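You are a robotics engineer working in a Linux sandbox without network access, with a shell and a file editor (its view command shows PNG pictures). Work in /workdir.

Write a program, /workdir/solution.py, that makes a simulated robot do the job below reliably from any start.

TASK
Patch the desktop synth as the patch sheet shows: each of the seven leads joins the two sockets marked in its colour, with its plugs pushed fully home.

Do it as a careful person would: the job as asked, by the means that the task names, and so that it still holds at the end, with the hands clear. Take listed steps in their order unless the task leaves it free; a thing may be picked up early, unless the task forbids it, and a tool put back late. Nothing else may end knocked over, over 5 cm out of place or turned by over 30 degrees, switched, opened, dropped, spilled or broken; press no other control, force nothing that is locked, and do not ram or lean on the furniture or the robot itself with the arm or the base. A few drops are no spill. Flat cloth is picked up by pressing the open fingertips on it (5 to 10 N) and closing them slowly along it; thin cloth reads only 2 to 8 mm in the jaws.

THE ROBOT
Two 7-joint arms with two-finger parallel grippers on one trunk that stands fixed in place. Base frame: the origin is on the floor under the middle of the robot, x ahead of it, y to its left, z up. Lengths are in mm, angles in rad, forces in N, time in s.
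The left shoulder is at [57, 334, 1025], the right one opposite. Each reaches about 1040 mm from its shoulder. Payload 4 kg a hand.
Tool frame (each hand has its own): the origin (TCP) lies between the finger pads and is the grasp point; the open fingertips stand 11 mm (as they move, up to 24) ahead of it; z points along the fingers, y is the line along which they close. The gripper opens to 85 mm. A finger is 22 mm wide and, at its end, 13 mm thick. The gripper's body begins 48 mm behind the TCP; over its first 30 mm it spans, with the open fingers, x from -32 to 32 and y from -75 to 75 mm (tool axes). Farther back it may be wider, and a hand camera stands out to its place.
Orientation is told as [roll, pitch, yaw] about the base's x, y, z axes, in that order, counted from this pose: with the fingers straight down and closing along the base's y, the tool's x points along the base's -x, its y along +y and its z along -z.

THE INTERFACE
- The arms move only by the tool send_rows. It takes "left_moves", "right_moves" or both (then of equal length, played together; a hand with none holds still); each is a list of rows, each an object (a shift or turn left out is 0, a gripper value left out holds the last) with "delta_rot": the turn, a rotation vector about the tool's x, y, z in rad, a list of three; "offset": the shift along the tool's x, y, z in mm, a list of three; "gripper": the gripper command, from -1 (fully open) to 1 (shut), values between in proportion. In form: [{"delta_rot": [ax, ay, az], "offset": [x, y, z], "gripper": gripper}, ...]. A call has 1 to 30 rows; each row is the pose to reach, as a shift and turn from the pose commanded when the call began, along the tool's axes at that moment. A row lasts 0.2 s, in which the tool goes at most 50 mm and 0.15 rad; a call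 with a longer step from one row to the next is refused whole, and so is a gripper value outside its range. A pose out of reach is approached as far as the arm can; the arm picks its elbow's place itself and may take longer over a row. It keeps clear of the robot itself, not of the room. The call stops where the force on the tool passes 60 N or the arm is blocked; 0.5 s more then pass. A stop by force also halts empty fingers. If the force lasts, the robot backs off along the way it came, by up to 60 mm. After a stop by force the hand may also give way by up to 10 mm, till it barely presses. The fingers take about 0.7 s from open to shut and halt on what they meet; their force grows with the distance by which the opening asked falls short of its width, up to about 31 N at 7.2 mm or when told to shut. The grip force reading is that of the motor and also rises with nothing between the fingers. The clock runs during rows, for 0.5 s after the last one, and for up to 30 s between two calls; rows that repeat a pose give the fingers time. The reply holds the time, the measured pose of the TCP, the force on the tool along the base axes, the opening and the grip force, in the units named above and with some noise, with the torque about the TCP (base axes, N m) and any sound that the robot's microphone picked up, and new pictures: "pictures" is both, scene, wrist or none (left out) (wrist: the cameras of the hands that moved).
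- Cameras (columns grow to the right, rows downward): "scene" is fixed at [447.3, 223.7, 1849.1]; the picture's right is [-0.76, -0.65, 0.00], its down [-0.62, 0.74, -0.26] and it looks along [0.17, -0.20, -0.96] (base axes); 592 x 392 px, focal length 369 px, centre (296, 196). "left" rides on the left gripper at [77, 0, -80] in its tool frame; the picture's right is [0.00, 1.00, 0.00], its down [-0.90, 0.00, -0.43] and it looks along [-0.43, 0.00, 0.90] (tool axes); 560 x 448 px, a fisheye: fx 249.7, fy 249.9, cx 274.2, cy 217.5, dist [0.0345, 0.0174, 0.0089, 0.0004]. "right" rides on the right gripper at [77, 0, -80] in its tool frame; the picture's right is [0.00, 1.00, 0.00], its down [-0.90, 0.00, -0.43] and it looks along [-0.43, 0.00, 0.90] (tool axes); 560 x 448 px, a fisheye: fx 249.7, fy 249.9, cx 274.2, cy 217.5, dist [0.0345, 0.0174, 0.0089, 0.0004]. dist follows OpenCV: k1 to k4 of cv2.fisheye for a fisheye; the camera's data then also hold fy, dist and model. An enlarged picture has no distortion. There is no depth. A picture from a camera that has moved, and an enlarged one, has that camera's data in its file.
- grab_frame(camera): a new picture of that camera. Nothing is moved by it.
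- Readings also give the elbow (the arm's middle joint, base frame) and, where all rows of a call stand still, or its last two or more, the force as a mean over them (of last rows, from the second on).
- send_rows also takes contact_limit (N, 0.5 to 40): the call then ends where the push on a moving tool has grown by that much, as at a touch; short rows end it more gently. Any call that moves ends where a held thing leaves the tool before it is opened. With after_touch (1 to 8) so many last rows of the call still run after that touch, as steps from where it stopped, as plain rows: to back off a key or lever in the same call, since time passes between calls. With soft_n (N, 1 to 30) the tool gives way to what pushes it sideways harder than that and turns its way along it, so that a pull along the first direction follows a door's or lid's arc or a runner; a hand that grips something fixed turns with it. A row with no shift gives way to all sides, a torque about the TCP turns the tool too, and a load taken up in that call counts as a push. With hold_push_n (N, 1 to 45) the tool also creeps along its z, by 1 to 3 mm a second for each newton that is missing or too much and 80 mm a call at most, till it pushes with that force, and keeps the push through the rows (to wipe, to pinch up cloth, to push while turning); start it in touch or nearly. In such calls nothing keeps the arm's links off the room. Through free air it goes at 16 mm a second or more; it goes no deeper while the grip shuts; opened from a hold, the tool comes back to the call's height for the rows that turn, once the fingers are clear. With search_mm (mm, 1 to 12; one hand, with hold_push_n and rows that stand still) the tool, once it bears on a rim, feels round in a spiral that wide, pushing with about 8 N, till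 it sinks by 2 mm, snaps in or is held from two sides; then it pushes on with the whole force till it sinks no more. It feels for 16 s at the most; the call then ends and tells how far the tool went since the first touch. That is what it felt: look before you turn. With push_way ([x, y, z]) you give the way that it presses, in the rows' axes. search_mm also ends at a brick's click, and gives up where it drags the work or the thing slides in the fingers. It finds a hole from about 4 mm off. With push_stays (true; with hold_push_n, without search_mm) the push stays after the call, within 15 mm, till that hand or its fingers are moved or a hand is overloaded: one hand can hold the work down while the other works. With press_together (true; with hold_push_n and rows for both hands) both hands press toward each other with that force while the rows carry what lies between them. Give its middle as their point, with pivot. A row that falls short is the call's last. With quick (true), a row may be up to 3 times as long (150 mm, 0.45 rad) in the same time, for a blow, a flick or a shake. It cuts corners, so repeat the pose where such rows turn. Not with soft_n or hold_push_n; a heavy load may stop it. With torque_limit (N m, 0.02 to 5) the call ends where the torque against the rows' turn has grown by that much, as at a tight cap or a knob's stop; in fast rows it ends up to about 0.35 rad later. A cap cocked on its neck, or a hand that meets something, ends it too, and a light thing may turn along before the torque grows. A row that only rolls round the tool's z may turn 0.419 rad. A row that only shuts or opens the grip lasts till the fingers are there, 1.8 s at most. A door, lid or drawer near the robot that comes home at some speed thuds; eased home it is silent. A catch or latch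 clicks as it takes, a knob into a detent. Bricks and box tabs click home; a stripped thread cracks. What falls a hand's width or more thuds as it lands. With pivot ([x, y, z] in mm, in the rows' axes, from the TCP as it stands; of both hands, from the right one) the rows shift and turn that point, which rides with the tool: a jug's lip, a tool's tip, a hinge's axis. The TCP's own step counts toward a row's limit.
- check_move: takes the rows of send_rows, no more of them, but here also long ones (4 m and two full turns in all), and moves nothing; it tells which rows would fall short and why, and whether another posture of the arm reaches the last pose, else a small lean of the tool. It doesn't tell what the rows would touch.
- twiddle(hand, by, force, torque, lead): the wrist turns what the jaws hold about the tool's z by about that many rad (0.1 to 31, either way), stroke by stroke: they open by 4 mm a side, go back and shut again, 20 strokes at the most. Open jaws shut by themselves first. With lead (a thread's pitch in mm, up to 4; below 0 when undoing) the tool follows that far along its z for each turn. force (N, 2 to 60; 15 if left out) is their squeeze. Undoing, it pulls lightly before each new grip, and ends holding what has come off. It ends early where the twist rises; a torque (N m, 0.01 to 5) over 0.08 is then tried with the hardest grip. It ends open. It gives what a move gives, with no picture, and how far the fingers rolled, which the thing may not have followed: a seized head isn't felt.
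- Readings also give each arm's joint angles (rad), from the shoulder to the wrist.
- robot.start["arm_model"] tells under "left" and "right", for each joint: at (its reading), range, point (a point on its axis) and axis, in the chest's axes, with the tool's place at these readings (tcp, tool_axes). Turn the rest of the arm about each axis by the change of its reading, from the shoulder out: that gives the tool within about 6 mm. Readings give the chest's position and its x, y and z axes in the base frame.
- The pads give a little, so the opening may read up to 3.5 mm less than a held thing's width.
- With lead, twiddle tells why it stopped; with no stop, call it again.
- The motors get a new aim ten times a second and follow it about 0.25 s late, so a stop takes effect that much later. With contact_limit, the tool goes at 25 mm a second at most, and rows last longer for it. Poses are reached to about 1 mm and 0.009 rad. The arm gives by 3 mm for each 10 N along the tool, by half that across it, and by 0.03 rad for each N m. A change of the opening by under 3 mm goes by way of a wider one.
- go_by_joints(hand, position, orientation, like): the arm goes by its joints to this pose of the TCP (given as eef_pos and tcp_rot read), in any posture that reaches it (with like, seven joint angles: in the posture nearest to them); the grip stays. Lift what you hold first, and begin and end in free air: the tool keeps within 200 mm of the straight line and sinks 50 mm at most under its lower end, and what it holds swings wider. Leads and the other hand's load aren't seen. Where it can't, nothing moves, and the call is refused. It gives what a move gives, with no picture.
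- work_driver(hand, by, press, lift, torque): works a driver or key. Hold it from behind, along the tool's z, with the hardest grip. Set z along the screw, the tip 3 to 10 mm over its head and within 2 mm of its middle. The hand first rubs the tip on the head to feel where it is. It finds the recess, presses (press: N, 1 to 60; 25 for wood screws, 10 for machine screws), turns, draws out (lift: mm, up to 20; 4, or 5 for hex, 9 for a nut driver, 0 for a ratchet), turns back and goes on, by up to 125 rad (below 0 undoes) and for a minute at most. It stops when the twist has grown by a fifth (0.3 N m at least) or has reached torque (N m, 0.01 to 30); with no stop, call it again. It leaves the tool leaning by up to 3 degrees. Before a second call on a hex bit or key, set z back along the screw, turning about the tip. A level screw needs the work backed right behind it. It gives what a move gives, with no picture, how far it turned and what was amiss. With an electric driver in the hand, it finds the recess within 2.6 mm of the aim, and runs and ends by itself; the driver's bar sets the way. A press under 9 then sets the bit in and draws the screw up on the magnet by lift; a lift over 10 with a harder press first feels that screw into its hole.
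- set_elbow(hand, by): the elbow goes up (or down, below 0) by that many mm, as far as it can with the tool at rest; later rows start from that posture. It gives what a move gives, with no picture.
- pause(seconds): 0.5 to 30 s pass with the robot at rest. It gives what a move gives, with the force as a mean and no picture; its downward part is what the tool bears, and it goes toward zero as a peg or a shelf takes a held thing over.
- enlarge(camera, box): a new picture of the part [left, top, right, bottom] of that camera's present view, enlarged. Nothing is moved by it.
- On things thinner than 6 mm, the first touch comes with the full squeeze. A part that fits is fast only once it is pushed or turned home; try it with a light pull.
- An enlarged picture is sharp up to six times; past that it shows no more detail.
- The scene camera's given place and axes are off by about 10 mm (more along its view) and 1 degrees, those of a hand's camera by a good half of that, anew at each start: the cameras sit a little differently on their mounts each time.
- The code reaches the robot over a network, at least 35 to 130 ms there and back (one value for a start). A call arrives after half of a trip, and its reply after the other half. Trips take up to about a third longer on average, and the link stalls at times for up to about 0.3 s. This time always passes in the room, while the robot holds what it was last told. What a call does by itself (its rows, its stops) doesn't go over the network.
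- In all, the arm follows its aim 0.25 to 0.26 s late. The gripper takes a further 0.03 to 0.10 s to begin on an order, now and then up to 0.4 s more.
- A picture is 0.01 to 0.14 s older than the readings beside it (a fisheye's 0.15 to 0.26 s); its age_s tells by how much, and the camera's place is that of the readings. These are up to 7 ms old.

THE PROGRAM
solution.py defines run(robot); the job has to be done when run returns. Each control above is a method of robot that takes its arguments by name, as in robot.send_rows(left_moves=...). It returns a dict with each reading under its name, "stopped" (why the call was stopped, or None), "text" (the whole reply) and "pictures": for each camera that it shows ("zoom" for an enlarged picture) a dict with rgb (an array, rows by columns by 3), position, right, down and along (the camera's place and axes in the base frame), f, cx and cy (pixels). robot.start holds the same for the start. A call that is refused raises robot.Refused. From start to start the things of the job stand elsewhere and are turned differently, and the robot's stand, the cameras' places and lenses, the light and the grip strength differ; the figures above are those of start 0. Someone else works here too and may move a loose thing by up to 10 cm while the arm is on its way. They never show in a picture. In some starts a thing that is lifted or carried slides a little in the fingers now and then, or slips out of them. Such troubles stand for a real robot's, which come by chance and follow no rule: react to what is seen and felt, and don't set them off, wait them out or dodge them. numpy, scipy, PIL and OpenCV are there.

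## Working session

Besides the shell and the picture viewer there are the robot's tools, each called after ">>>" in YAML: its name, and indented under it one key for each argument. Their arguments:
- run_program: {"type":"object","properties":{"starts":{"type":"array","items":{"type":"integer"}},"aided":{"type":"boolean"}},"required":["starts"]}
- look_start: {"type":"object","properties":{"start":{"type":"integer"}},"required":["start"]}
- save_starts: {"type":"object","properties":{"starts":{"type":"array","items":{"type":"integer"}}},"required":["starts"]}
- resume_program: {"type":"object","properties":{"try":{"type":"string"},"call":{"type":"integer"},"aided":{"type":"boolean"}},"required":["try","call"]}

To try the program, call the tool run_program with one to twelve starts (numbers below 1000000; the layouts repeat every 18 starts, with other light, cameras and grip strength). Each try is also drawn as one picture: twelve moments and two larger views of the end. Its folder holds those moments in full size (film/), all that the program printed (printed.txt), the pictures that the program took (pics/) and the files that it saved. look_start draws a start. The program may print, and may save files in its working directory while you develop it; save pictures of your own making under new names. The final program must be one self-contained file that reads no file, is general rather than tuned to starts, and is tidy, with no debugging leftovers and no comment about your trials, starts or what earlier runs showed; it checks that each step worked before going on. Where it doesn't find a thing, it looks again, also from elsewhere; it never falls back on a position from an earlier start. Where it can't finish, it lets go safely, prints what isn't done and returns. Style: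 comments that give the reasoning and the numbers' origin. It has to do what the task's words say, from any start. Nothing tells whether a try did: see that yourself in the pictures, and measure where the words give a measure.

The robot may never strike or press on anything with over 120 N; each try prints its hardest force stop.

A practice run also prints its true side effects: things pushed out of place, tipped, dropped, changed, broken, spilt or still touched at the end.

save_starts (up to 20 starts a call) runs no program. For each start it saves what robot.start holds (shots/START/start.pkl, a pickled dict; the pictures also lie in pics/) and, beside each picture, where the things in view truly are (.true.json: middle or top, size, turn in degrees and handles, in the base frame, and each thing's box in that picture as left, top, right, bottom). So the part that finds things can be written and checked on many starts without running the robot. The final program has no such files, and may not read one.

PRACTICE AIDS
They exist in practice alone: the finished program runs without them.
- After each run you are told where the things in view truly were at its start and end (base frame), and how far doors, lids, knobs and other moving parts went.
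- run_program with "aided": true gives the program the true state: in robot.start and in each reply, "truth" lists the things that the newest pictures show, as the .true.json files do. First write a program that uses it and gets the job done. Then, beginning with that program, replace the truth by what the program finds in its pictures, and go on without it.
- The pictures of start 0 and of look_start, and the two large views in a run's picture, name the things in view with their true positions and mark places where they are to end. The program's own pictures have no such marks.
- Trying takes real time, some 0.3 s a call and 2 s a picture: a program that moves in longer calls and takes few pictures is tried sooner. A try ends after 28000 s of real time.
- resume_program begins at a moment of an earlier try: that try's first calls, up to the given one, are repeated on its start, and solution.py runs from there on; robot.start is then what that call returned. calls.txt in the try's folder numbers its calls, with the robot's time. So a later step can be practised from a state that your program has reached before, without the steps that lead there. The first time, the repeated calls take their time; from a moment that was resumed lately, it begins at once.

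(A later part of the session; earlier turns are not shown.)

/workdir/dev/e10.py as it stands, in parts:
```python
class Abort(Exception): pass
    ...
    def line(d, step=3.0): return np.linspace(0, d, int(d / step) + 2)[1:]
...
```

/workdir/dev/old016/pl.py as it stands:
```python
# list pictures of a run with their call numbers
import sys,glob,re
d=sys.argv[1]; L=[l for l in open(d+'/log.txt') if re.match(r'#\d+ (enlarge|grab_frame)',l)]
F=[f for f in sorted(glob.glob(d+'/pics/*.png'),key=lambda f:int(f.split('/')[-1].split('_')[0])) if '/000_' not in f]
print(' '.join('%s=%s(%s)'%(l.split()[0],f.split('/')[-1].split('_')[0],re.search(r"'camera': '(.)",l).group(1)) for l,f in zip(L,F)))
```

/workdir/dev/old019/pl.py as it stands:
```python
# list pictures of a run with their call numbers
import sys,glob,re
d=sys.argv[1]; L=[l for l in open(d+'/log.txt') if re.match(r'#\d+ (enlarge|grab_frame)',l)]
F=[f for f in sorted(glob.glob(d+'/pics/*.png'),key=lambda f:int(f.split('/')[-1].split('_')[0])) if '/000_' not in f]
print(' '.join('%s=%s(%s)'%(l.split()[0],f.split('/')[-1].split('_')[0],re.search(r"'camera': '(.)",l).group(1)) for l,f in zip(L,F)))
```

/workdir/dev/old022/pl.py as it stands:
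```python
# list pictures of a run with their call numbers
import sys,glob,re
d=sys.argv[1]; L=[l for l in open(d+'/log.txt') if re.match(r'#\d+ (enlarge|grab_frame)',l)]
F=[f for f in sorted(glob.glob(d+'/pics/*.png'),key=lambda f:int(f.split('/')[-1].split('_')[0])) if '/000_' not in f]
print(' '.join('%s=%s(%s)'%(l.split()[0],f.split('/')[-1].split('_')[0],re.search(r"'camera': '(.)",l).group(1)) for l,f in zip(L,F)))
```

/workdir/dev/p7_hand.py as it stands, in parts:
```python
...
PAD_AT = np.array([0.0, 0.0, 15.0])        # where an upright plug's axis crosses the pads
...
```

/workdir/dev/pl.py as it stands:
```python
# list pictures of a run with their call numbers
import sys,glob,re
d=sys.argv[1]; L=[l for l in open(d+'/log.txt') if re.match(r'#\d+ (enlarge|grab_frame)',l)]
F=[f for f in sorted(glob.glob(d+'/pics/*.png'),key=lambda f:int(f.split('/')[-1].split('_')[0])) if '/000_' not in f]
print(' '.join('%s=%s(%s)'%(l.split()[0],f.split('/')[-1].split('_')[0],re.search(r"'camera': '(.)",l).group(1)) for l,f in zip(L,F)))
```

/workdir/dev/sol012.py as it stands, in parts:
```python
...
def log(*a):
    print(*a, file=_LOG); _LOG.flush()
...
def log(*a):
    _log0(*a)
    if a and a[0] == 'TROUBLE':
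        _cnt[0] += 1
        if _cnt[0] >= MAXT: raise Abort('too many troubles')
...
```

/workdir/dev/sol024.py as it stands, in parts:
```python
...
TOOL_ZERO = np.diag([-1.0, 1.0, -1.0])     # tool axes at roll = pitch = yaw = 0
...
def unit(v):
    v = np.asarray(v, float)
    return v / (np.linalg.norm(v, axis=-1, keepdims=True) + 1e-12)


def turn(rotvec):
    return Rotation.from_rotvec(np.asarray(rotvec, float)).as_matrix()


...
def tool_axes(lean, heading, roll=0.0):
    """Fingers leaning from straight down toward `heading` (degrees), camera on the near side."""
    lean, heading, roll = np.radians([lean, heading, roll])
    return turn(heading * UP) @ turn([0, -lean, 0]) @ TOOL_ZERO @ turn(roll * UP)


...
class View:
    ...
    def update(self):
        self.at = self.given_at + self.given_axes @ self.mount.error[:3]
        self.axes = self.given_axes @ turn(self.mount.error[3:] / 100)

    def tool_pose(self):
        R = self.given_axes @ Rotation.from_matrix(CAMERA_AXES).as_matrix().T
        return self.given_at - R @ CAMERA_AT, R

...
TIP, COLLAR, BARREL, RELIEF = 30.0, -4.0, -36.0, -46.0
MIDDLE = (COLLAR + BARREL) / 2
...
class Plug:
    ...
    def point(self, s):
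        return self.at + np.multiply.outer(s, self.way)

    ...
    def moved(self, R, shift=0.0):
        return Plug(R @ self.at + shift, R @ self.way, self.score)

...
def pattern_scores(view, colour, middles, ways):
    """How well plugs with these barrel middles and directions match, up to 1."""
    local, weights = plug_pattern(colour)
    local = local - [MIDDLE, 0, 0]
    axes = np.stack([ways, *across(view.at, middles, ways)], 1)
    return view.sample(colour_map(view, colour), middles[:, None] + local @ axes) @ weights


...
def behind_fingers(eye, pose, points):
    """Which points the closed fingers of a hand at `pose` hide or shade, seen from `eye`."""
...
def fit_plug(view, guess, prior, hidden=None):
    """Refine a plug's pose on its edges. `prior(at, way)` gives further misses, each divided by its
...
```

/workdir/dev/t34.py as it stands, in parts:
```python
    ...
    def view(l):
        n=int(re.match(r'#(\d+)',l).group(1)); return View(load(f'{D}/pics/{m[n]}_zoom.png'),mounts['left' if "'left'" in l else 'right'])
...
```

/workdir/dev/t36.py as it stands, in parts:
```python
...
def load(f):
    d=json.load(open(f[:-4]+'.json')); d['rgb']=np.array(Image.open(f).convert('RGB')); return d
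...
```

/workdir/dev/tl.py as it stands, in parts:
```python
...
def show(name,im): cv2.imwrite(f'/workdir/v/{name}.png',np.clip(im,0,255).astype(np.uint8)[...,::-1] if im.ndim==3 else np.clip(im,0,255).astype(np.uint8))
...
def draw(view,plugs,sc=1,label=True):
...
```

```bash
cd /workdir; cat dev/t23.py | head -30; cat dev/b.sh; cat > dev/t40.py <<'EOF'
# dataset of insertions from dev logs
import glob,re,numpy as np,pickle,json
out=[]
for d in sorted(glob.glob('/workdir/runs/02[0-9]_start*')):
    try: lines=open(d+'/log.txt').read().split('\n')
    except: continue
    try: calls={c[0]:c for c in pickle.load(open(d+'/calls.pkl','rb'))}
    except Exception as e: print(d,e); continue
    L=[int(l.split()[0][1:]) for l in lines if re.match(r'#\d+ (enlarge|grab_frame)',l)]
    F=[f for f in sorted(glob.glob(d+'/pics/*.png'),key=lambda f:int(f.split('/')[-1].split('_')[0])) if '/000_' not in f]
    pic=dict(zip(L,F)); cur=None; n=0; lastpic=None
    for l in lines:
        m=re.match(r'#(\d+) (\w+)',l)
        if m:
            n=int(m.group(1))
            if m.group(2)=='enlarge':
                lastpic=n
        if l.startswith('mounts'): mounts=eval(l[7:])
        if l.startswith('LEAD'): lead=l.split()[1]; cur=None
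        if l.startswith('  in hand'):
            m=re.match(r'  in hand (\w+) (\[.*?\]) (-?\d+) -> (\[.*\)\])',l)
            h=m.group(1)
            cur=dict(run=d.split('/')[-1],lead=lead,h=h,old=eval(m.group(2)),pitch=int(m.group(3)),fits=eval(m.group(4)),pic=pic.get(lastpic),n=lastpic,mount=mounts[h=='right'],touches=[],steps=[],pushed=None); out.append(cur)
        if l.startswith('  entered') and cur and cur['pushed'] is None:
            a=l.split(); at=eval(l[l.index('['):l.index(']')+1]); r=calls[n][3]; h=cur['h']
            cur['touches'].append(dict(n=n,ahead=float(a[1]),aside=float(a[2]),rel=np.array(at),p=np.array(r[h+'_eef_pos']),rot=r[h+'_tcp_rot'],F=np.array(r[h+'_wrist_force']),stopped=r['stopped']))
        if l.startswith('   step') and cur and cur['pushed'] is None:
            r=calls[n][3]; h=cur['h']
            cur['steps'].append(dict(p=np.array(r[h+'_eef_pos']),rot=r[h+'_tcp_rot'],F=np.array(r[h+'_wrist_force']),heard=r.get('heard')))
        if l.startswith('  pushed') and cur and cur['pushed'] is None: cur['pushed']=l; cur['heading']=float(l.split()[-1])
out=[o for o in out if o['touches']]
pickle.dump(out,open('/workdir/dev/ins.pkl','wb')); print(len(out))
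dr=[]
for o in out:
    if o['steps']:
        t=o['touches'][-1]; aim=t['p']-t['rel']
        dr.append((max(np.linalg.norm((s['p']-aim)[:2]) for s in o['steps']),max(np.linalg.norm((s['p']-t['p'])[:2]) for s in o['steps']),o['run'],o['lead'],o['n'],o['pushed']))
dr.sort(key=lambda x:-x[1])
print(np.percentile([x[1] for x in dr],[50,90,99]))
for x in dr[:14]: print(round(x[0],1),round(x[1],1),*x[2:])
EOF
python dev/t40.py
```

```text
exec(open('/workdir/dev/tl.py').read()); exec(open('/workdir/dev/ds.py').read())
PATCH={'red': [0, 9], 'yellow': [1, 11], 'white': [2, 12], 'green': [3, 10], 'blue': [5, 14], 'orange': [6, 15], 'purple': [7, 13]}
for run,until in [a.split(':') for a in sys.argv[1:]]:
    calls={c[0]:c for c in pickle.load(open(f'/workdir/runs/{run}/calls.pkl','rb'))}
    L=open(f'/workdir/runs/{run}/log.txt').read().split('\n')
    for d in views(run,'in hand',until):
        tr=[t for t in calls[d['n']][3].get('truth',[]) if t['name']==d['colour']+' synth plug']
        if not tr: continue
        v=load(d['path'],*d['mount']); p,R=v.tool_pose()
        old=ast.literal_eval(re.search(r'in hand \w+ (\[[^]]*\])',d['line']).group(1))
        f=ast.literal_eval(re.search(r'-> (\[.*\)\])',d['line']).group(1))[0]
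        pl=Plug(f[0],f[1]).moved(R,p); po=Plug(old,f[1]).moved(R,p); t=min(tr,key=lambda t:np.linalg.norm(np.array(t['centre'])-pl.point(-8)))
        ahead=unit(R[:,2]*[1,1,0]); B=np.array([ahead,np.cross(UP,ahead),UP])
        # truth of the seated plug
        later=[t2 for n in range(d['n']+1,d['n']+22) if n in calls for t2 in calls[n][3].get('truth',[]) if t2['name']==t['name'] and t2['centre'][2]<806 and np.linalg.norm(np.array(t2['centre'])[:2]-t['centre'][:2])<10]
        S=socket_grid(np.array(d['synth'])); s=S[np.linalg.norm(S-pl.at,axis=1).argmin()]
        i=[k for k,l in enumerate(L) if l==d['line'].rstrip('\n')][0]; rings=ast.literal_eval(L[i+1][8:]); off=np.r_[np.median(rings,0),0] if rings else np.zeros(3)
        pecks=[]
        for l in L[i+1:]:
            if 'entered' in l: pecks.append(l.split()[1])
            if 'pushed' in l or 'TROUBLE' in l: break
        es=(s-np.array(later[0]['centre'])+8*UP) if later else np.full(3,np.nan)
        print(run[4:],d['colour'][:3],d['hand'],'est-true',B@(pl.point(-8)-t['centre']),'old-true',B@(po.point(-8)-t['centre']),'tilt',t.get('tilt'),'| survey-true',B@es,'ringoff',(B@off)[:2],pecks,f[2])
#!/bin/bash
cd /workdir/dev; cat p1_base.py p2_arm.py p3_view.py p4_plug.py p4b_sheet.py p5_move.py p6_survey.py "$@" > ../solution.py; python -m py_compile ../solution.py
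603
[0.92195445 2.05182845 4.25205833]
8.0 7.4 023_start288 purple 358   pushed left purple 15.4 [1.5, -0.7, 27.2] snap False pitch 40 heading -41
4.4 4.6 020_start199 yellow 87   pushed left yellow 0 [-2.6, 1.4, 15.5] snap True pitch 38 heading -40
2.6 4.5 022_start278 orange 343   pushed left orange 0.5 [-0.9, 0.8, 15.2] snap True pitch 39 heading -41
5.2 4.5 021_start241 green 466   pushed left green 2.0 [-1.4, 0.2, 19.6] snap True pitch 38 heading -41
4.2 4.4 023_start298 yellow 117   pushed left yellow 0 [-2.9, 1.2, 15.4] snap True pitch 38 heading -44
3.8 4.3 020_start198 green 439   pushed right green 0.3 [-1.0, -0.7, 30.0] snap True pitch 38 heading 46
6.4 4.3 023_start292 yellow 128   pushed right yellow 0 [-2.4, -1.1, 21.4] snap True pitch 33 heading 38
2.8 3.5 022_start279 yellow 85   pushed left yellow 0 [-2.5, 1.7, 14.2] snap True pitch 38 heading -42
4.9 3.5 020_start184 green 248   pushed left green 0 [0.9, -1.0, 17.0] snap True pitch 38 heading -41
6.3 3.4 020_start200 red 424   pushed right red 0 [-1.0, 0.4, 28.1] snap True pitch 38 heading 40
1.4 3.3 020_start199 green 405   pushed left green 0 [-0.1, -0.8, 28.6] snap True pitch 38 heading -39
3.0 3.2 023_start293 blue 513   pushed left blue 1.1 [-2.3, -0.2, 17.1] snap True pitch 40 heading -41
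2.0 3.1 020_start199 yellow 106   pushed right yellow 0.4 [-3.3, -1.2, 15.1] snap True pitch 41 heading 40
4.2 3.1 020_start205 green 403   pushed right green 0 [-1.1, 0.0, 25.3] snap True pitch 38 heading 42
```

```bash
cd /workdir; cat dev/tl.py; cat dev/ds.py | head -40; grep -n -B22 -A14 "pushed left purple 15.4" runs/023_start288/log.txt | grep -v "^.*#" | cut -c1-200
```

```text
import json,pickle,sys,glob,time,os
for f in ('p1_base','p2_arm','p3_view','p4_plug','p4b_sheet'):
    if os.path.exists(f'/workdir/dev/{f}.py'): exec(open(f'/workdir/dev/{f}.py').read())
np.set_printoptions(suppress=True,linewidth=200,precision=2)
def load(path,err=None,cast=None):
    d=json.load(open(path+'.json')); d['rgb']=cv2.imread(path+'.png')[...,::-1].copy(); m=Mount()
    if err is not None: m.error=np.array(err)
    if cast is not None: m.cast=np.array(cast)
    return View(d,m)
def show(name,im): cv2.imwrite(f'/workdir/v/{name}.png',np.clip(im,0,255).astype(np.uint8)[...,::-1] if im.ndim==3 else np.clip(im,0,255).astype(np.uint8))
def tri(vs,uvs):
    rs=[(v.at,v.rays(uv)) for v,uv in zip(vs,uvs)]
    M=sum(np.eye(3)-np.outer(d,d) for o,d in rs); b=sum((np.eye(3)-np.outer(d,d))@o for o,d in rs); return np.linalg.solve(M,b)
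def draw(view,plugs,sc=1,label=True):
    im=cv2.resize(view.rgb,None,fx=sc,fy=sc,interpolation=cv2.INTER_CUBIC); im=(255*(im/255.)**.8).astype(np.uint8)
    for p in plugs:
        pts,_=plug_edges(view.at,p.at,p.way)
        for u in ((view.project(pts.reshape(-1,3))+.5)*sc-.5)[::1 if sc>1 else 2]:
            if 0<=u[0]<im.shape[1]-1 and 0<=u[1]<im.shape[0]-1: im[int(round(u[1])),int(round(u[0]))]=(0,255,255)
        u=(view.project(p.point(TIP))*sc).astype(int)
        if label: cv2.putText(im,'%.2f'%p.score,(int(u[0])-15,int(u[1])-3),0,.45,(255,255,255),1)
    return im
# dataset of logged views: yields dict(run, colour, kind, hand, path, line, mounts)
import re,subprocess,ast
def views(run, kind, until=None):
    m=dict((int(a),(b,c)) for a,b,c in re.findall(r'#(\d+)=(\d+)\((.)\)',subprocess.run(['python','/workdir/dev/pl.py',f'/workdir/runs/{run}'],capture_output=True,text=True).stdout))
    colour=None; last=None; out=[]; synth=None; mounts=None
    for l in open(f'/workdir/runs/{run}/log.txt'):
        if l.startswith('LEAD'):
            colour=l.split()[1]
            if colour==until: break
        if l.startswith('synth'): synth=ast.literal_eval(re.search(r'\[[^]]*\]',l).group(0))
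        if l.startswith('mounts'): mounts=dict(zip('lr',ast.literal_eval(l[7:])))
        k=re.match(r'#(\d+) enlarge',l)
        if k: last=int(k.group(1))
        if l.startswith('  '+kind) and last in m:
            pic,h=m[last]; out.append(dict(run=run,colour=colour,n=last,hand=h,path=f'/workdir/runs/{run}/pics/{pic}_zoom',line=l,mount=mounts[h],synth=synth))
    return out
747-  entered -1 0 [-0.7, -1.2, 20.9] [-0.7, -6.3, 6.5]
749-   step [686.3, -114.6, 855.0] [-0.8, -5.0, 8.0] 
751-   step [686.9, -115.2, 854.2] [-1.2, -3.6, 11.4] 
753-   step [687.8, -116.5, 853.7] [-1.4, -2.1, 14.4] 
755-   step [688.4, -117.2, 853.0] [-1.8, -1.1, 17.8] 
757-   step [689.2, -118.1, 852.4] [-0.4, -1.7, 19.6] 
759-   step [689.9, -118.8, 851.8] [-1.8, -0.1, 23.1] 
761-   step [690.2, -118.9, 851.3] [-0.6, -0.1, 25.0] 
763-   step [690.4, -118.9, 851.0] [-2.5, 0.8, 29.5] 
765-   step [690.1, -118.7, 850.9] [1.5, -0.7, 27.2] 
766:  pushed left purple 15.4 [1.5, -0.7, 27.2] snap False pitch 40 heading -41
771-  standing purple 0.15 [-1.0, -1.0, -2.0] [([-0.6, -1.1, 17.8], 0.49), ([-0.3, -0.3, -2.2], 0.25)] 
776-   step [683.8, -114.2, 858.5] [-2.1, -3.5, 3.5] 
778-   step [684.4, -115.1, 858.3] [-1.7, -0.9, 6.6] 
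780-   step [684.7, -115.6, 857.9] [-3.0, -0.4, 10.5] 
```

```bash
cd /workdir; cat > dev/t41.py <<'EOF'
import pickle,numpy as np
np.set_printoptions(suppress=True,precision=2,linewidth=200)
D=pickle.load(open('/workdir/dev/ins.pkl','rb'))
rows=[]
for o in D:
    if not o['pushed'] or 'snap True' not in o['pushed'] or len(o['steps'])<4: continue
    t=o['touches'][-1]; a=np.radians(o['heading']); B=np.array([[np.cos(a),np.sin(a)],[-np.sin(a),np.cos(a)]])
    es=[B@((s['p']-t['p']+t['rel'])[:2]+0.5*s['F'][:2]) for s in o['steps']]
    o['e']=np.mean(es[0:3],0); o['e_end']=np.mean(es[-3:],0); o['e0']=B@(t['rel'][:2]+0.5*t['F'][:2])
    o['miss']=[(B@u['rel'][:2],30-u['rel'][2]) for u in o['touches'][:-1]]
    rows.append(o)
pickle.dump(rows,open('/workdir/dev/ins2.pkl','wb'))
E=np.array([o['e'] for o in rows]); print(len(rows),'mean',E.mean(0),'sd',E.std(0)); print(np.percentile(E,[1,5,25,50,75,95,99],axis=0).T)
E2=np.array([o['e_end'] for o in rows]); print('end mean',E2.mean(0),'sd',E2.std(0),'diff sd',(E2-E).std(0))
for h in ('left','right'):
    X=np.array([o['e'] for o in rows if o['h']==h]); print(h,X.mean(0),X.std(0))
# radial miss distance vs. depth
M=np.array([[np.linalg.norm(m-o['e']),d,o['e'][0]] for o in rows for m,d in o['miss']])
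for lo,hi in ((0,1),(1,2),(2,2.5),(2.5,3),(3,3.5),(3.5,4),(4,5),(5,6),(6,8),(8,20)):
    k=(M[:,0]>=lo)&(M[:,0]<hi)
    if k.any(): print(lo,hi,k.sum(),M[k,1].mean().round(2),M[k,1].std().round(2))
k=M[:,0]>4.2; print('flat depth vs e_ahead',np.corrcoef(M[k,1],M[k,2])[0,1],np.polyfit(M[k,1],M[k,2],1))
H=np.array([np.linalg.norm((lambda a:np.array([[np.cos(a),np.sin(a)],[-np.sin(a),np.cos(a)]]))(np.radians(o['heading']))@o['touches'][-1]['rel'][:2]-o['e']) for o in rows]); print('hit dist',np.percentile(H,[50,90,99]))
for run in sorted({o['run'] for o in rows}):
    print(run,*[ (h[0],np.array([o['e'] for o in rows if o['h']==h and o['run']==run]).mean(0).round(1).tolist(),np.array([o['e'] for o in rows if o['h']==h and o['run']==run]).std(0).round(1).tolist()) for h in ('left','right')])
EOF
python dev/t41.py
```

```text
576 mean [-0.57 -0.03] sd [1.99 1.03]
[[-5.43 -3.66 -1.75 -0.57  0.63  2.65  4.56]
 [-2.11 -1.56 -0.77 -0.09  0.62  1.77  2.61]]
end mean [-0.41 -0.04] sd [2.02 1.01] diff sd [0.87 0.41]
left [-0.81 -0.38] [2.01 0.88]
right [-0.33  0.32] [1.93 1.06]
0 1 18 2.72 1.9
1 2 51 1.69 1.31
2 2.5 23 0.86 1.12
2.5 3 17 1.04 1.16
3 3.5 13 0.62 1.54
3.5 4 13 1.02 1.58
4 5 30 1.16 1.19
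5 6 18 0.16 1.96
6 8 33 1.58 1.46
8 20 30 1.05 1.8
flat depth vs e_ahead 0.40078823179154266 [ 1.09 -1.28]
hit dist [0.63 1.11 1.63]
020_start184 ('l', [-0.7, -0.2], [1.6, 0.6]) ('r', [0.0, 1.3], [1.5, 1.4])
020_start198 ('l', [-0.9, 0.1], [1.3, 0.5]) ('r', [-2.6, 0.3], [1.0, 0.6])
020_start199 ('l', [-0.7, 0.4], [1.3, 0.8]) ('r', [-0.6, 0.0], [1.9, 0.5])
020_start200 ('l', [0.8, -0.4], [2.9, 0.6]) ('r', [0.8, 1.2], [2.5, 0.6])
020_start203 ('l', [-0.8, -1.5], [2.5, 0.9]) ('r', [0.2, 0.2], [1.6, 0.3])
020_start205 ('l', [-1.0, 0.8], [1.7, 0.9]) ('r', [-1.1, -0.7], [1.5, 0.5])
020_start206 ('l', [-0.7, -1.1], [2.0, 0.5]) ('r', [0.6, -0.1], [2.3, 1.0])
020_start207 ('l', [-0.4, -0.2], [0.7, 0.6]) ('r', [1.0, 0.8], [1.6, 0.9])
020_start208 ('l', [-0.5, -0.7], [2.3, 0.6]) ('r', [0.5, 0.0], [1.0, 0.5])
020_start209 ('l', [-0.1, -0.9], [1.6, 0.6]) ('r', [0.2, -0.9], [3.1, 0.3])
020_start211 ('l', [-2.8, -0.5], [2.4, 0.9]) ('r', [-2.0, 0.2], [1.4, 0.6])
020_start219 ('l', [0.0, -0.7], [2.3, 0.4]) ('r', [-1.0, -0.6], [1.1, 0.6])
021_start229 ('l', [-1.3, -0.7], [1.7, 0.7]) ('r', [-1.3, -0.0], [1.4, 0.7])
021_start237 ('l', [-0.3, -0.8], [2.5, 0.3]) ('r', [-0.6, -0.1], [1.3, 1.0])
021_start240 ('l', [-1.7, 0.6], [0.9, 0.6]) ('r', [0.2, 2.8], [0.9, 0.7])
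021_start241 ('l', [0.1, 0.0], [1.9, 0.4]) ('r', [0.4, 0.3], [1.7, 0.3])
021_start242 ('l', [-1.8, -0.5], [1.6, 0.8]) ('r', [0.1, -0.2], [1.6, 0.6])
021_start244 ('l', [0.4, -0.7], [1.8, 0.6]) ('r', [-1.8, -0.6], [1.9, 0.9])
021_start245 ('l', [-0.8, -0.6], [2.0, 0.4]) ('r', [-0.0, -1.4], [1.2, 0.3])
021_start247 ('l', [-0.5, -1.6], [1.6, 0.8]) ('r', [-0.7, 0.4], [1.2, 1.3])
021_start248 ('l', [-0.4, -0.6], [1.0, 0.5]) ('r', [-0.6, -1.1], [1.7, 0.5])
021_start250 ('l', [-0.0, -0.9], [2.2, 0.4]) ('r', [-0.3, 1.6], [2.3, 0.9])
021_start255 ('l', [-0.7, -0.1], [0.9, 0.5]) ('r', [-0.5, -0.5], [1.3, 0.4])
021_start265 ('l', [-1.7, -0.8], [3.8, 0.4]) ('r', [0.3, 0.8], [2.9, 0.3])
022_start270 ('l', [-1.3, -1.1], [1.8, 0.4]) ('r', [-0.5, 0.2], [2.1, 0.6])
022_start271 ('l', [-1.1, -0.5], [2.2, 0.4]) ('r', [0.2, -0.0], [1.3, 0.8])
022_start273 ('l', [-1.2, -0.2], [1.4, 0.7]) ('r', [-0.3, 0.4], [0.8, 0.8])
022_start274 ('l', [1.0, 0.5], [2.5, 0.6]) ('r', [-0.5, 1.4], [0.9, 0.5])
022_start277 ('l', [-1.3, -0.3], [1.9, 0.7]) ('r', [1.3, 0.5], [1.2, 0.4])
022_start278 ('l', [-1.7, -0.1], [1.3, 0.2]) ('r', [0.6, 1.1], [3.1, 0.5])
022_start279 ('l', [-1.0, -0.1], [1.1, 0.7]) ('r', [-0.9, 0.5], [1.5, 0.2])
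022_start282 ('l', [-2.4, 0.9], [0.8, 0.5]) ('r', [-0.2, 1.6], [2.1, 0.5])
022_start283 ('l', [-3.5, 0.8], [2.4, 0.8]) ('r', [-0.0, -0.0], [2.0, 0.6])
022_start285 ('l', [-0.5, -0.4], [1.2, 0.7]) ('r', [0.9, 1.4], [1.0, 0.4])
022_start287 ('l', [-0.6, -0.7], [0.4, 0.5]) ('r', [-1.1, 0.9], [0.9, 0.6])
023_start283 ('l', [-0.4, -1.7], [0.9, 0.6]) ('r', [-0.9, 0.2], [0.8, 0.2])
023_start286 ('l', [-1.0, -1.6], [0.3, 0.2]) ('r', [-0.2, -0.4], [1.1, 0.6])
023_start288 ('l', [-0.9, -0.5], [0.8, 0.4]) ('r', [-1.2, -0.9], [2.0, 0.6])
023_start289 ('l', [0.8, -0.6], [1.1, 0.8]) ('r', [-1.0, 0.8], [2.5, 0.5])
023_start290 ('l', [-1.8, -0.7], [1.1, 0.5]) ('r', [-0.4, 0.4], [1.0, 0.3])
023_start292 ('l', [-2.4, 0.1], [1.7, 0.8]) ('r', [-1.9, -0.4], [2.9, 0.4])
023_start293 ('l', [-1.3, -0.2], [2.1, 1.2]) ('r', [-0.7, -0.6], [0.7, 0.5])
023_start294 ('l', [-0.1, 0.5], [2.0, 0.4]) ('r', [0.8, 0.3], [0.4, 0.3])
023_start295 ('l', [0.7, -0.5], [1.2, 0.2]) ('r', [-0.6, 0.8], [1.2, 0.4])
023_start297 ('l', [-0.7, -0.4], [1.5, 1.2]) ('r', [-2.8, 0.9], [2.3, 1.1])
023_start298 ('l', [0.2, 0.0], [1.9, 0.6]) ('r', [1.1, 1.1], [1.3, 0.4])
023_start299 ('l', [-1.1, -0.6], [0.7, 0.7]) ('r', [-2.1, 0.6], [0.7, 0.4])
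```

```bash
cd /workdir; cat > dev/t42.py <<'EOF'
exec(open('/workdir/dev/tl.py').read())
import re
D=pickle.load(open('/workdir/dev/ins2.pkl','rb'))
print(tool_axes(40,0))
X=[]
logs={}
for o in D:
    L=logs.setdefault(o['run'],open('/workdir/runs/%s/log.txt'%o['run']).read().split('\n'))
    i=[k for k,l in enumerate(L) if l.startswith('#%d '%o['n'])][0]
    rl=[l for l in L[max(i-1,0):i+3] if l.startswith('  rings')]
    offs=eval(rl[0][8:rl[0].index(']] ')+2]) if rl and ']] ' in rl[0] else []
    off=np.median(offs,0) if len(offs) else np.zeros(2)
    a=np.radians(o['heading']); B=np.array([[np.cos(a),np.sin(a)],[-np.sin(a),np.cos(a)]])
    f0,f1=o['fits']; use=f1 if f1[1]>f0[1]+0.2 and np.linalg.norm(f1[0])>3 else f0
    s=np.array(use[0]) if use[1]>0.5 else np.zeros(3)
    o['off']=B@off; o['slide']=s; o['noff']=len(offs)
    X.append([*o['e'],*(B@off),*s,o['old'][1],*f1[0],use[1],o['h']=='left'])
X=np.array(X,float); names='e_ah e_as off_ah off_as s_along s_dist s_y old_y f1_along f1_dist f1_y score left'.split()
print(X.std(0))
for t in (0,1):
    print(names[t],{n:round(np.corrcoef(X[:,t],X[:,k])[0,1],2) for k,n in enumerate(names)})
for t,cols in ((1,[3,6,12]),(1,[6]),(1,[3]),(0,[2,4,9,12]),(0,[2]),(0,[4]),(0,[9]),(0,[2,4])):
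    A=np.c_[X[:,cols],np.ones(len(X))]; c=np.linalg.lstsq(A,X[:,t],rcond=None)[0]; print(names[t],[names[k] for k in cols],c,(X[:,t]-A@c).std())
pickle.dump(D,open('/workdir/dev/ins2.pkl','wb'))
EOF
python dev/t42.py; sed -n 95,160p dev/p3_view.py
```

```text
[[-0.77  0.    0.64]
 [ 0.    1.    0.  ]
 [-0.64  0.   -0.77]]
[1.99 1.03 0.79 0.73 1.34 1.52 0.74 0.   3.69 2.29 0.74 0.13 0.5 ]
e_ah {'e_ah': np.float64(1.0), 'e_as': np.float64(0.04), 'off_ah': np.float64(-0.18), 'off_as': np.float64(0.0), 's_along': np.float64(0.23), 's_dist': np.float64(-0.44), 's_y': np.float64(-0.05), 'old_y': np.float64(nan), 'f1_along': np.float64(-0.07), 'f1_dist': np.float64(0.06), 'f1_y': np.float64(-0.01), 'score': np.float64(0.46), 'left': np.float64(-0.12)}
e_as {'e_ah': np.float64(0.04), 'e_as': np.float64(1.0), 'off_ah': np.float64(0.06), 'off_as': np.float64(-0.28), 's_along': np.float64(0.09), 's_dist': np.float64(0.01), 's_y': np.float64(0.31), 'old_y': np.float64(nan), 'f1_along': np.float64(-0.01), 'f1_dist': np.float64(0.04), 'f1_y': np.float64(0.22), 'score': np.float64(0.08), 'left': np.float64(-0.34)}
e_as ['off_as', 's_y', 'left'] [-0.61  0.62 -0.74  0.31] 0.8134278083216564
e_as ['s_y'] [ 0.43 -0.04] 0.9836822408414081
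e_as ['off_as'] [-0.41 -0.04] 0.991333350252878
e_ah ['off_ah', 's_along', 'f1_dist', 'left'] [-0.44  0.35  0.1  -0.16 -0.37] 1.8875359038526989
e_ah ['off_ah'] [-0.44 -0.54] 1.9548511598097251
e_ah ['s_along'] [ 0.34 -0.67] 1.9318899879336107
e_ah ['f1_dist'] [ 0.05 -0.47] 1.9825896453758123
e_ah ['off_ah', 's_along'] [-0.42  0.33 -0.64] 1.9032789079651546
        maps[colour] = 0.7 * (1 - below) * foot * top
    (rows, cols), pad = match.shape, 180
    padded, best = [np.pad(maps[seated.get(k)], pad) for k in range(16)], (-1.0, None, None)
    elsewhere = 0 if known is None else 0.04 * (np.linalg.norm(points[::2, ::2] - known[:3], axis=-1) > 15)
    for yaw, scale in itertools.product(np.radians(np.arange(-30, 31)), scales):
        steps = np.round(socket_grid(np.array([0, 0, 0, yaw]), scale)[:, :2]).astype(int) + pad
        total = sum(image[a:a + rows:2, b:b + cols:2] for image, (a, b) in zip(padded, steps)) / 16 - elsewhere
        if total.max() > best[0]:
            i, j = np.unravel_index(total.argmax(), total.shape)
            pose = np.r_[points[2 * i, 2 * j], yaw]
            best = (total.max(), pose, socket_grid(pose, scale))
    return best


def ring_pixel(view, grey, guess):
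    """Middle of the socket ring near `guess`, from its outer edge; None if it is hidden."""
    angles = np.arange(40) * np.pi / 20
    spokes = np.column_stack([np.cos(angles), np.sin(angles), np.zeros(40)])
    terms = np.column_stack([spokes[:, :2], np.ones(40)])
    middle = np.array(guess, float)
    for near, far in ((5, 12), (6, 10.5), (6.5, 10)):
        radii = np.arange(near, far, 0.125)
        points = middle + spokes[:, None] * radii[:, None]
        if not view.sees(points).all():
            return None
        fall = -ndimage.gaussian_filter1d(view.sample(grey, points), 4, order=1, mode="nearest")
        peak = fall.argmax(1)
        weight = np.clip(fall.max(1) / 0.02, 0, 1) * (peak > 0) * (peak < len(radii) - 1)
        if (weight > 0.5).sum() < 26:
            return None
        w = weight
        for _ in range(4):
            fit = np.linalg.lstsq(terms * w[:, None], radii[peak] * w, rcond=None)[0]
            miss = radii[peak] - terms @ fit
            w = weight / np.hypot(1, miss / 0.3)
        middle[:2] += fit[:2]
    return view.project(middle) if np.median(abs(miss)) < 0.3 and 7.3 < fit[2] < 8.9 else None


def ring_pixels(view, guesses):
    grey = view.log_grey()
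    found = {i: ring_pixel(view, grey, guess) for i, guess in enumerate(guesses)}
    return {i: uv for i, uv in found.items() if uv is not None}


def adjust(sightings, synth, mounts):
    """Fit the synth's pose and the cameras' mounting errors to all sightings of rings."""
    # Priors: a mount is off by some 6 mm and 0.01 rad; a ring is measured to 0.3 mm, but the
    # rings of one picture share the error of the arm's pose, so they count for less.
    prior = np.tile([0.12, 0.12, 0.12, 0.7, 0.7, 0.7], len(mounts))

    def misses(x):
        for k, mount in enumerate(mounts):
            mount.error = x[4 + 6 * k:10 + 6 * k].copy()
        grid, out = socket_grid(x[:4]), [x[4:] * prior]
        for view, rings in sightings:
            view.update()
            seen = view.on_level(list(rings.values()), x[2])
            out.append((seen - grid[list(rings)])[:, :2].ravel())
        return np.concatenate(out)

    start = np.concatenate([synth] + [mount.error for mount in mounts])
    x = least_squares(misses, start, loss="soft_l1", f_scale=0.6).x
    return x[:4], np.sqrt(np.mean(misses(x)[len(prior):] ** 2))

numpy/lib/_function_base_impl.py:3065: RuntimeWarning: invalid value encountered in divide
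  c /= stddev[:, None]
numpy/lib/_function_base_impl.py:3066: RuntimeWarning: invalid value encountered in divide
  c /= stddev[None, :]
```

```bash
cd /workdir; cat > dev/t43.py <<'EOF'
exec(open('/workdir/dev/tl.py').read())
D=pickle.load(open('/workdir/dev/ins2.pkl','rb'))
X=np.array([[o['e'][0],o['slide'][1],o['e'][0]+o['slide'][1],o['fits'][1][0][1],o['fits'][0][1],o['fits'][1][1],o['fits'][0][0][0],o['fits'][1][0][0],o['pitch'],o['off'][0],o['run'][:3]=='020'] for o in D],float)
ch=abs(X[:,1])>0.6
print('slid chosen',ch.sum(),'e',X[ch,0].mean(),X[ch,0].std(),'e if not slid',X[ch,2].mean(),X[ch,2].std(),'| rest',X[~ch,0].mean(),X[~ch,0].std())
for a in (0,1):
  k=ch&(X[:,10]==a); print(a,k.sum(),X[k,0].mean(),X[k,0].std(),X[k,2].mean(),X[k,2].std())
k=(abs(X[:,7]-X[:,6])<4)
print(k.sum(),'e_old vs f1_dist',np.corrcoef(X[k,2],X[k,3])[0,1],np.polyfit(X[k,3],X[k,2],1),(X[k,2]-np.polyval(np.polyfit(X[k,3],X[k,2],1),X[k,3])).std(),X[k,2].std())
import matplotlib; matplotlib.use('Agg')
EOF
python dev/t43.py 2>&1 | tail -8
cat > dev/t44.py <<'EOF'
exec(open('/workdir/dev/tl.py').read())
D=pickle.load(open('/workdir/dev/ins2.pkl','rb'))
im=np.full((700,1400,3),255,np.uint8)
for o in D:
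    f0,f1=o['fits']; eo=o['e'][0]+o['slide'][1]
    c=(255,0,0) if abs(o['slide'][1])>0.6 else (0,0,255)
    cv2.circle(im,(int(350+f1[0][1]*30),int(350-eo*30)),3,c,-1)
    cv2.circle(im,(int(720+f0[1]*650+np.random.rand()*6),int(350-eo*30)),3,c,-1)
cv2.line(im,(0,350),(1400,350),(0,0,0));cv2.line(im,(350,0),(350,700),(0,0,0));cv2.line(im,(0,700),(700,0),(0,200,0))
show('a',im)
EOF
python dev/t44.py
```

```text
0 47 1.4172484968540346 1.4404118486903241 -2.7423259712310726 2.0830986274471353
1 32 2.114957160623244 1.5710674868071652 -2.1412928393767565 1.6160659345645765
516 e_old vs f1_dist 0.49614389828548033 [ 0.43 -0.33] 1.6673823597975161 1.9204157474626042
Traceback (most recent call last):
  File "/workdir/dev/t43.py", line 10, in <module>
    import matplotlib; matplotlib.use('Agg')
    ^^^^^^^^^^^^^^^^^
ModuleNotFoundError: No module named 'matplotlib'
```

View /workdir/v/a.png

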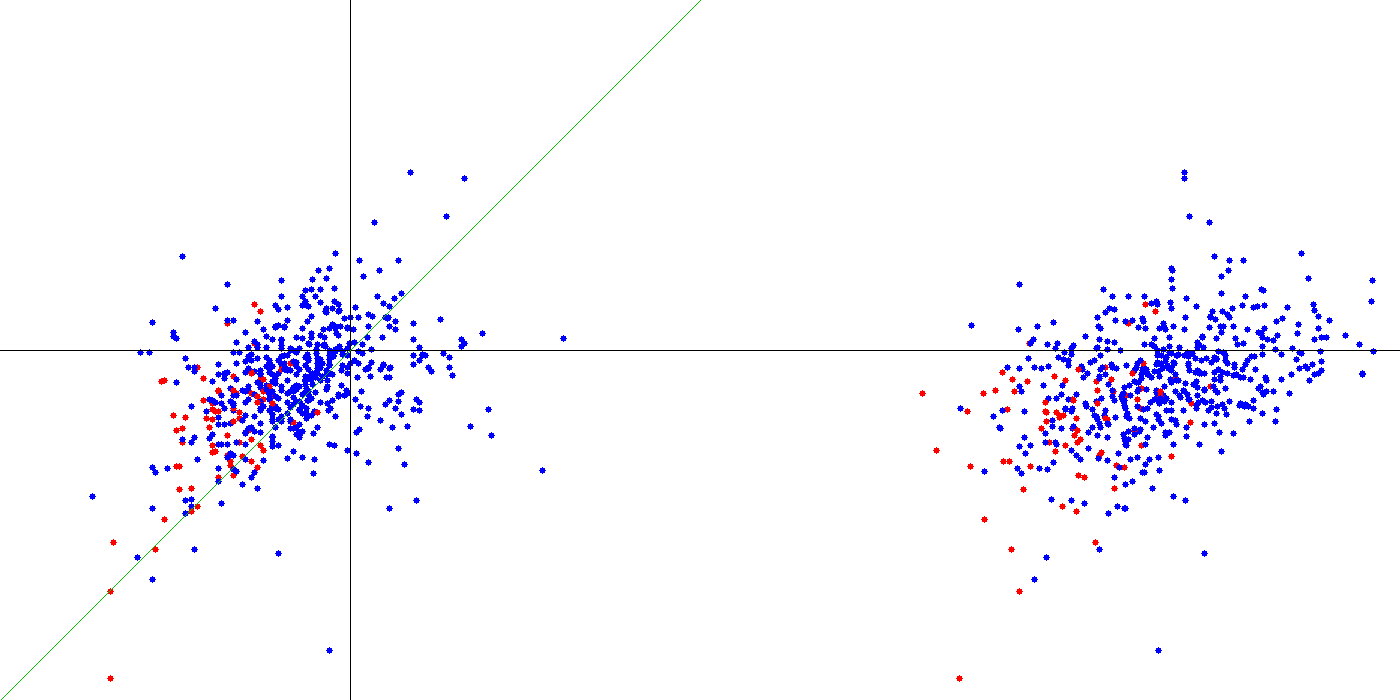

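```bash
cd /workdir; cat > dev/t45.py <<'EOF'
exec(open('/workdir/dev/tl.py').read())
import re
PAD_ON=-28.;PAD_AT=np.array([0,0,15.])
D={(o['run'],o['n']):o for o in pickle.load(open('/workdir/dev/ins.pkl','rb'))}
D.update({(o['run'],o['n']):o for o in pickle.load(open('/workdir/dev/ins2.pkl','rb'))})
def on_level(view,colour,old,level,SP=0.03):
    p,R=view.tool_pose(); ahead=unit(R[:,2]*[1,1,0]); tip=old.point(TIP); sight=tip-view.at
    turns,slides=np.array(list(itertools.product(np.arange(-0.45,0.46,0.05),np.arange(-12,12.1)))).T
    ways=np.array([turn(a*R[:,1])@old.way for a in turns])
    tips=np.r_[tip[:2],level]+(ways-old.way)*[1,1,0]*(TIP-PAD_ON)+slides[:,None]*ahead
    sc=pattern_scores(view,colour,tips+(MIDDLE-TIP)*ways,ways)-(turns/1.5)**2-(slides/50)**2
    k=sc.argmax(); fits=[]
    for t,w in ((view.at+sight*(level-view.at[2])/sight[2],old.way),(tips[k],ways[k])):
        def prior(at,way):
            return np.r_[((at+TIP*way)[2]-level)/0.1,((at+PAD_ON*way-p)@R)[1]/1.5,((way-w)@R)/[SP,0.02,SP]]
        fits.append(fit_plug(view,Plug(t-TIP*w,w),prior,lambda pts:behind_fingers(view.at,(p,R),pts)))
    return fits,turns[k],slides[k],sc[k]
res=[];ims=[]
for o in D.values():
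    miss=[30-t['rel'][2] for t in o['touches'] if 30-t['rel'][2]<7]
    if len(miss)<int(sys.argv[1]): continue
    v=load(o['pic'][:-4],*o['mount']); p,R=v.tool_pose()
    f0,f1=o['fits']; use=f1 if f1[1]>f0[1]+0.2 and np.linalg.norm(f1[0])>3 else f0
    s=np.array(use[0]) if use[1]>0.5 else np.zeros(3)
    Rt=Rotation.from_euler('xyz',o['touches'][0]['rot']).as_matrix()@TOOL_ZERO
    a=np.radians(o['pitch']); way=np.array([np.sin(a),0,np.cos(a)]); frame=np.array([way,np.cross([0,1,0],way),[0,1,0]])
    old=Plug(np.array(o['old'])+s@frame,way).moved(R,p)
    flat=min(miss[:3])
    fits,tu,sl,sc=on_level(v,o['lead'],old,old.point(TIP)[2]+flat-float(sys.argv[2]))
    ahead=unit(R[:,2]*[1,1,0]); B=np.array([ahead,R[:,1]])
    es=[B@(old.point(TIP)-f.point(TIP)) for f in fits]
    pit=[np.degrees(np.arcsin(f.way@ahead)) for f in fits]
    print(o['run'][:3],o['run'][9:],o['lead'][:3],len(o['touches']),'flat %.1f'%flat,'true',o.get('e'),'|',*['%s p%.1f s%.2f |'%(e.round(1),q,f.score) for e,q,f in zip(es,pit,fits)],'%.2f %.0f'%(tu,sl),f0[1],f1[1])
    if 'e' in o: res.append([*o['e'],*es[0],*es[1],fits[0].score,fits[1].score])
    if 'e' not in o: ims.append(draw(v,[max(fits,key=lambda f:f.score)]))
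res=np.array(res); print('e sd',res[:,:2].std(0),'fit0 err',(res[:,2:4]-res[:,:2]).mean(0),(res[:,2:4]-res[:,:2]).std(0),'fit1',(res[:,4:6]-res[:,:2]).mean(0),(res[:,4:6]-res[:,:2]).std(0))
show('a',np.vstack([np.hstack(ims[:3]),np.hstack((ims[3:]+[ims[0]*0]*3)[:3])]))
EOF
python dev/t45.py 3 1.0
```

```text
020 200 ora 4 flat 0.3 true [-5.19  0.17] | [-3.9  0.4] p-3.6 s0.80 | [-7.   0.4] p-2.4 s0.62 | 0.10 10 0.61 0.76
020 200 ora 5 flat 2.3 true [3.12 0.56] | [ 1.2 -0. ] p1.4 s0.83 | [-3. -0.] p6.0 s0.81 | -0.10 2 0.55 0.9
020 203 yel 4 flat 2.1 true [-4.97 -0.96] | [ 2.5 -1.3] p0.4 s0.65 | [-21.3   0. ] p12.5 s0.58 | -0.20 6 0.51 0.67
020 206 yel 9 flat 3.5 true None | [ 3.4 -0.7] p-3.7 s0.61 | [-1.9 -1.2] p2.6 s0.60 | -0.10 -1 0.34 0.55
020 211 yel 4 flat -1.5 true [-6.9   0.63] | [-4.1  1.8] p2.3 s0.50 | [-4.1  1.8] p2.3 s0.50 | -0.00 1 0.5 0.69
020 211 red 9 flat 0.5 true None | [-1.1 -0.7] p-1.6 s0.60 | [-10.8  -1.6] p7.5 s0.81 | -0.15 1 0.55 0.36
021 237 blu 7 flat -0.4 true [ 1.88 -1.06] | [ 0.1 -0.4] p-4.3 s0.77 | [ 0.1 -0.4] p-4.3 s0.77 | -0.00 1 0.77 0.84
021 240 red 6 flat 1.5 true [1.05 4.13] | [0.9 0.1] p-0.5 s0.89 | [1.1 0.1] p-0.8 s0.89 | 0.05 3 0.86 0.91
021 241 pur 12 flat 1.3 true [ 0.15 -0.18] | [0.4 0.1] p0.4 s0.83 | [-7.1  0.3] p8.7 s0.83 | -0.15 -1 0.83 0.83
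021 241 gre 5 flat -2.2 true [ 4.44 -0.07] | [-0.9 -0.2] p1.2 s0.72 | [-6.9  0.1] p0.4 s0.46 | -0.05 4 0.72 0.68
021 242 yel 4 flat 1.0 true [-5.52 -1.84] | [-5.1 -0.5] p-3.7 s0.74 | [-5.  -0.4] p-3.6 s0.78 | -0.00 -4 0.59 0.78
021 245 red 7 flat 2.4 true [ 1.33 -0.51] | [ 6.1 -0.1] p-6.2 s0.73 | [1.5 0.1] p-0.3 s0.60 | -0.00 0 0.52 0.78
021 247 yel 9 flat -0.6 true None | [-5.   1.2] p0.3 s0.30 | [15.1  1.2] p-6.3 s0.46 | 0.15 -3 0.33 0.49
021 247 gre 7 flat -0.7 true [-0.19 -1.27] | [-3.3 -0.3] p1.2 s0.71 | [-3.4 -0.3] p0.7 s0.52 | -0.00 2 0.7 0.7
021 250 whi 4 flat 0.5 true [-3.59  1.14] | [-0.9  0.1] p-3.9 s0.84 | [-16.5   0.3] p19.5 s0.74 | -0.40 -1 0.66 0.65
021 255 gre 6 flat 1.0 true [-0.08 -0.56] | [-0.1  0.1] p0.2 s0.92 | [-0.1  0.1] p0.2 s0.92 | -0.00 1 0.77 0.85
021 265 yel 8 flat 1.2 true [-10.    -0.25] | [0.1 0.3] p0.8 s0.67 | [-12.5   0.3] p1.5 s1.00 | -0.05 8 0.67 0.67
022 271 gre 13 flat -0.3 true None | [ 1.1 -0.3] p-2.2 s0.64 | [ 1.1 -0.3] p-2.2 s0.71 | -0.00 0 0.63 0.69
022 273 whi 9 flat -5.4 true None | [-11.6  -3.2] p-3.1 s0.92 | [-8.1 -3.7] p20.0 s0.34 | -0.40 -12 0.49 0.64
022 282 whi 4 flat 2.3 true [-4.9   1.23] | [1.7 0.1] p-5.8 s0.62 | [-19.6  -0.4] p16.7 s0.54 | -0.30 0 0.71 0.35
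022 283 yel 4 flat -1.3 true [-7.67  0.81] | [-6.6  0.3] p-6.0 s0.93 | [-12.5   0.5] p0.9 s1.00 | -0.10 9 0.48 0.43
022 285 whi 7 flat 1.1 true None | [ 3.5 -0.1] p-4.5 s0.69 | [ 3.7 -0.3] p-12.7 s0.51 | 0.30 12 0.62 0.42
023 283 yel 7 flat 1.8 true [ 1.07 -2.67] | [-1.9 -0.2] p0.1 s0.97 | [-1.9 -0.2] p0.1 s0.97 | -0.00 0 0.93 0.97
023 286 whi 11 flat -0.4 true None | [-1.3 -0.1] p-2.0 s0.73 | [-15.7  -0.9] p12.5 s0.49 | -0.25 2 0.69 0.61
023 292 yel 4 flat 0.3 true [-5.28 -0.27] | [-5.7 -0.5] p-2.4 s0.91 | [-9.5 -0.6] p4.5 s0.84 | -0.10 5 0.62 0.65
023 292 yel 4 flat 2.4 true [-6.76 -0.34] | [ 6.9 -0.4] p-2.3 s0.74 | [-7.3 -0. ] p9.0 s0.75 | -0.20 0 0.74 0.76
023 297 yel 4 flat -4.0 true [-6.64  1.11] | [-6.6 -2.9] p-4.7 s0.64 | [-15.   -3.1] p6.0 s0.68 | -0.15 8 0.58 0.58
e sd [4.07 1.37] fit0 err [ 1.78 -0.15] [4.58 1.53] fit1 [-4.76 -0.06] [5.31 1.62]
```

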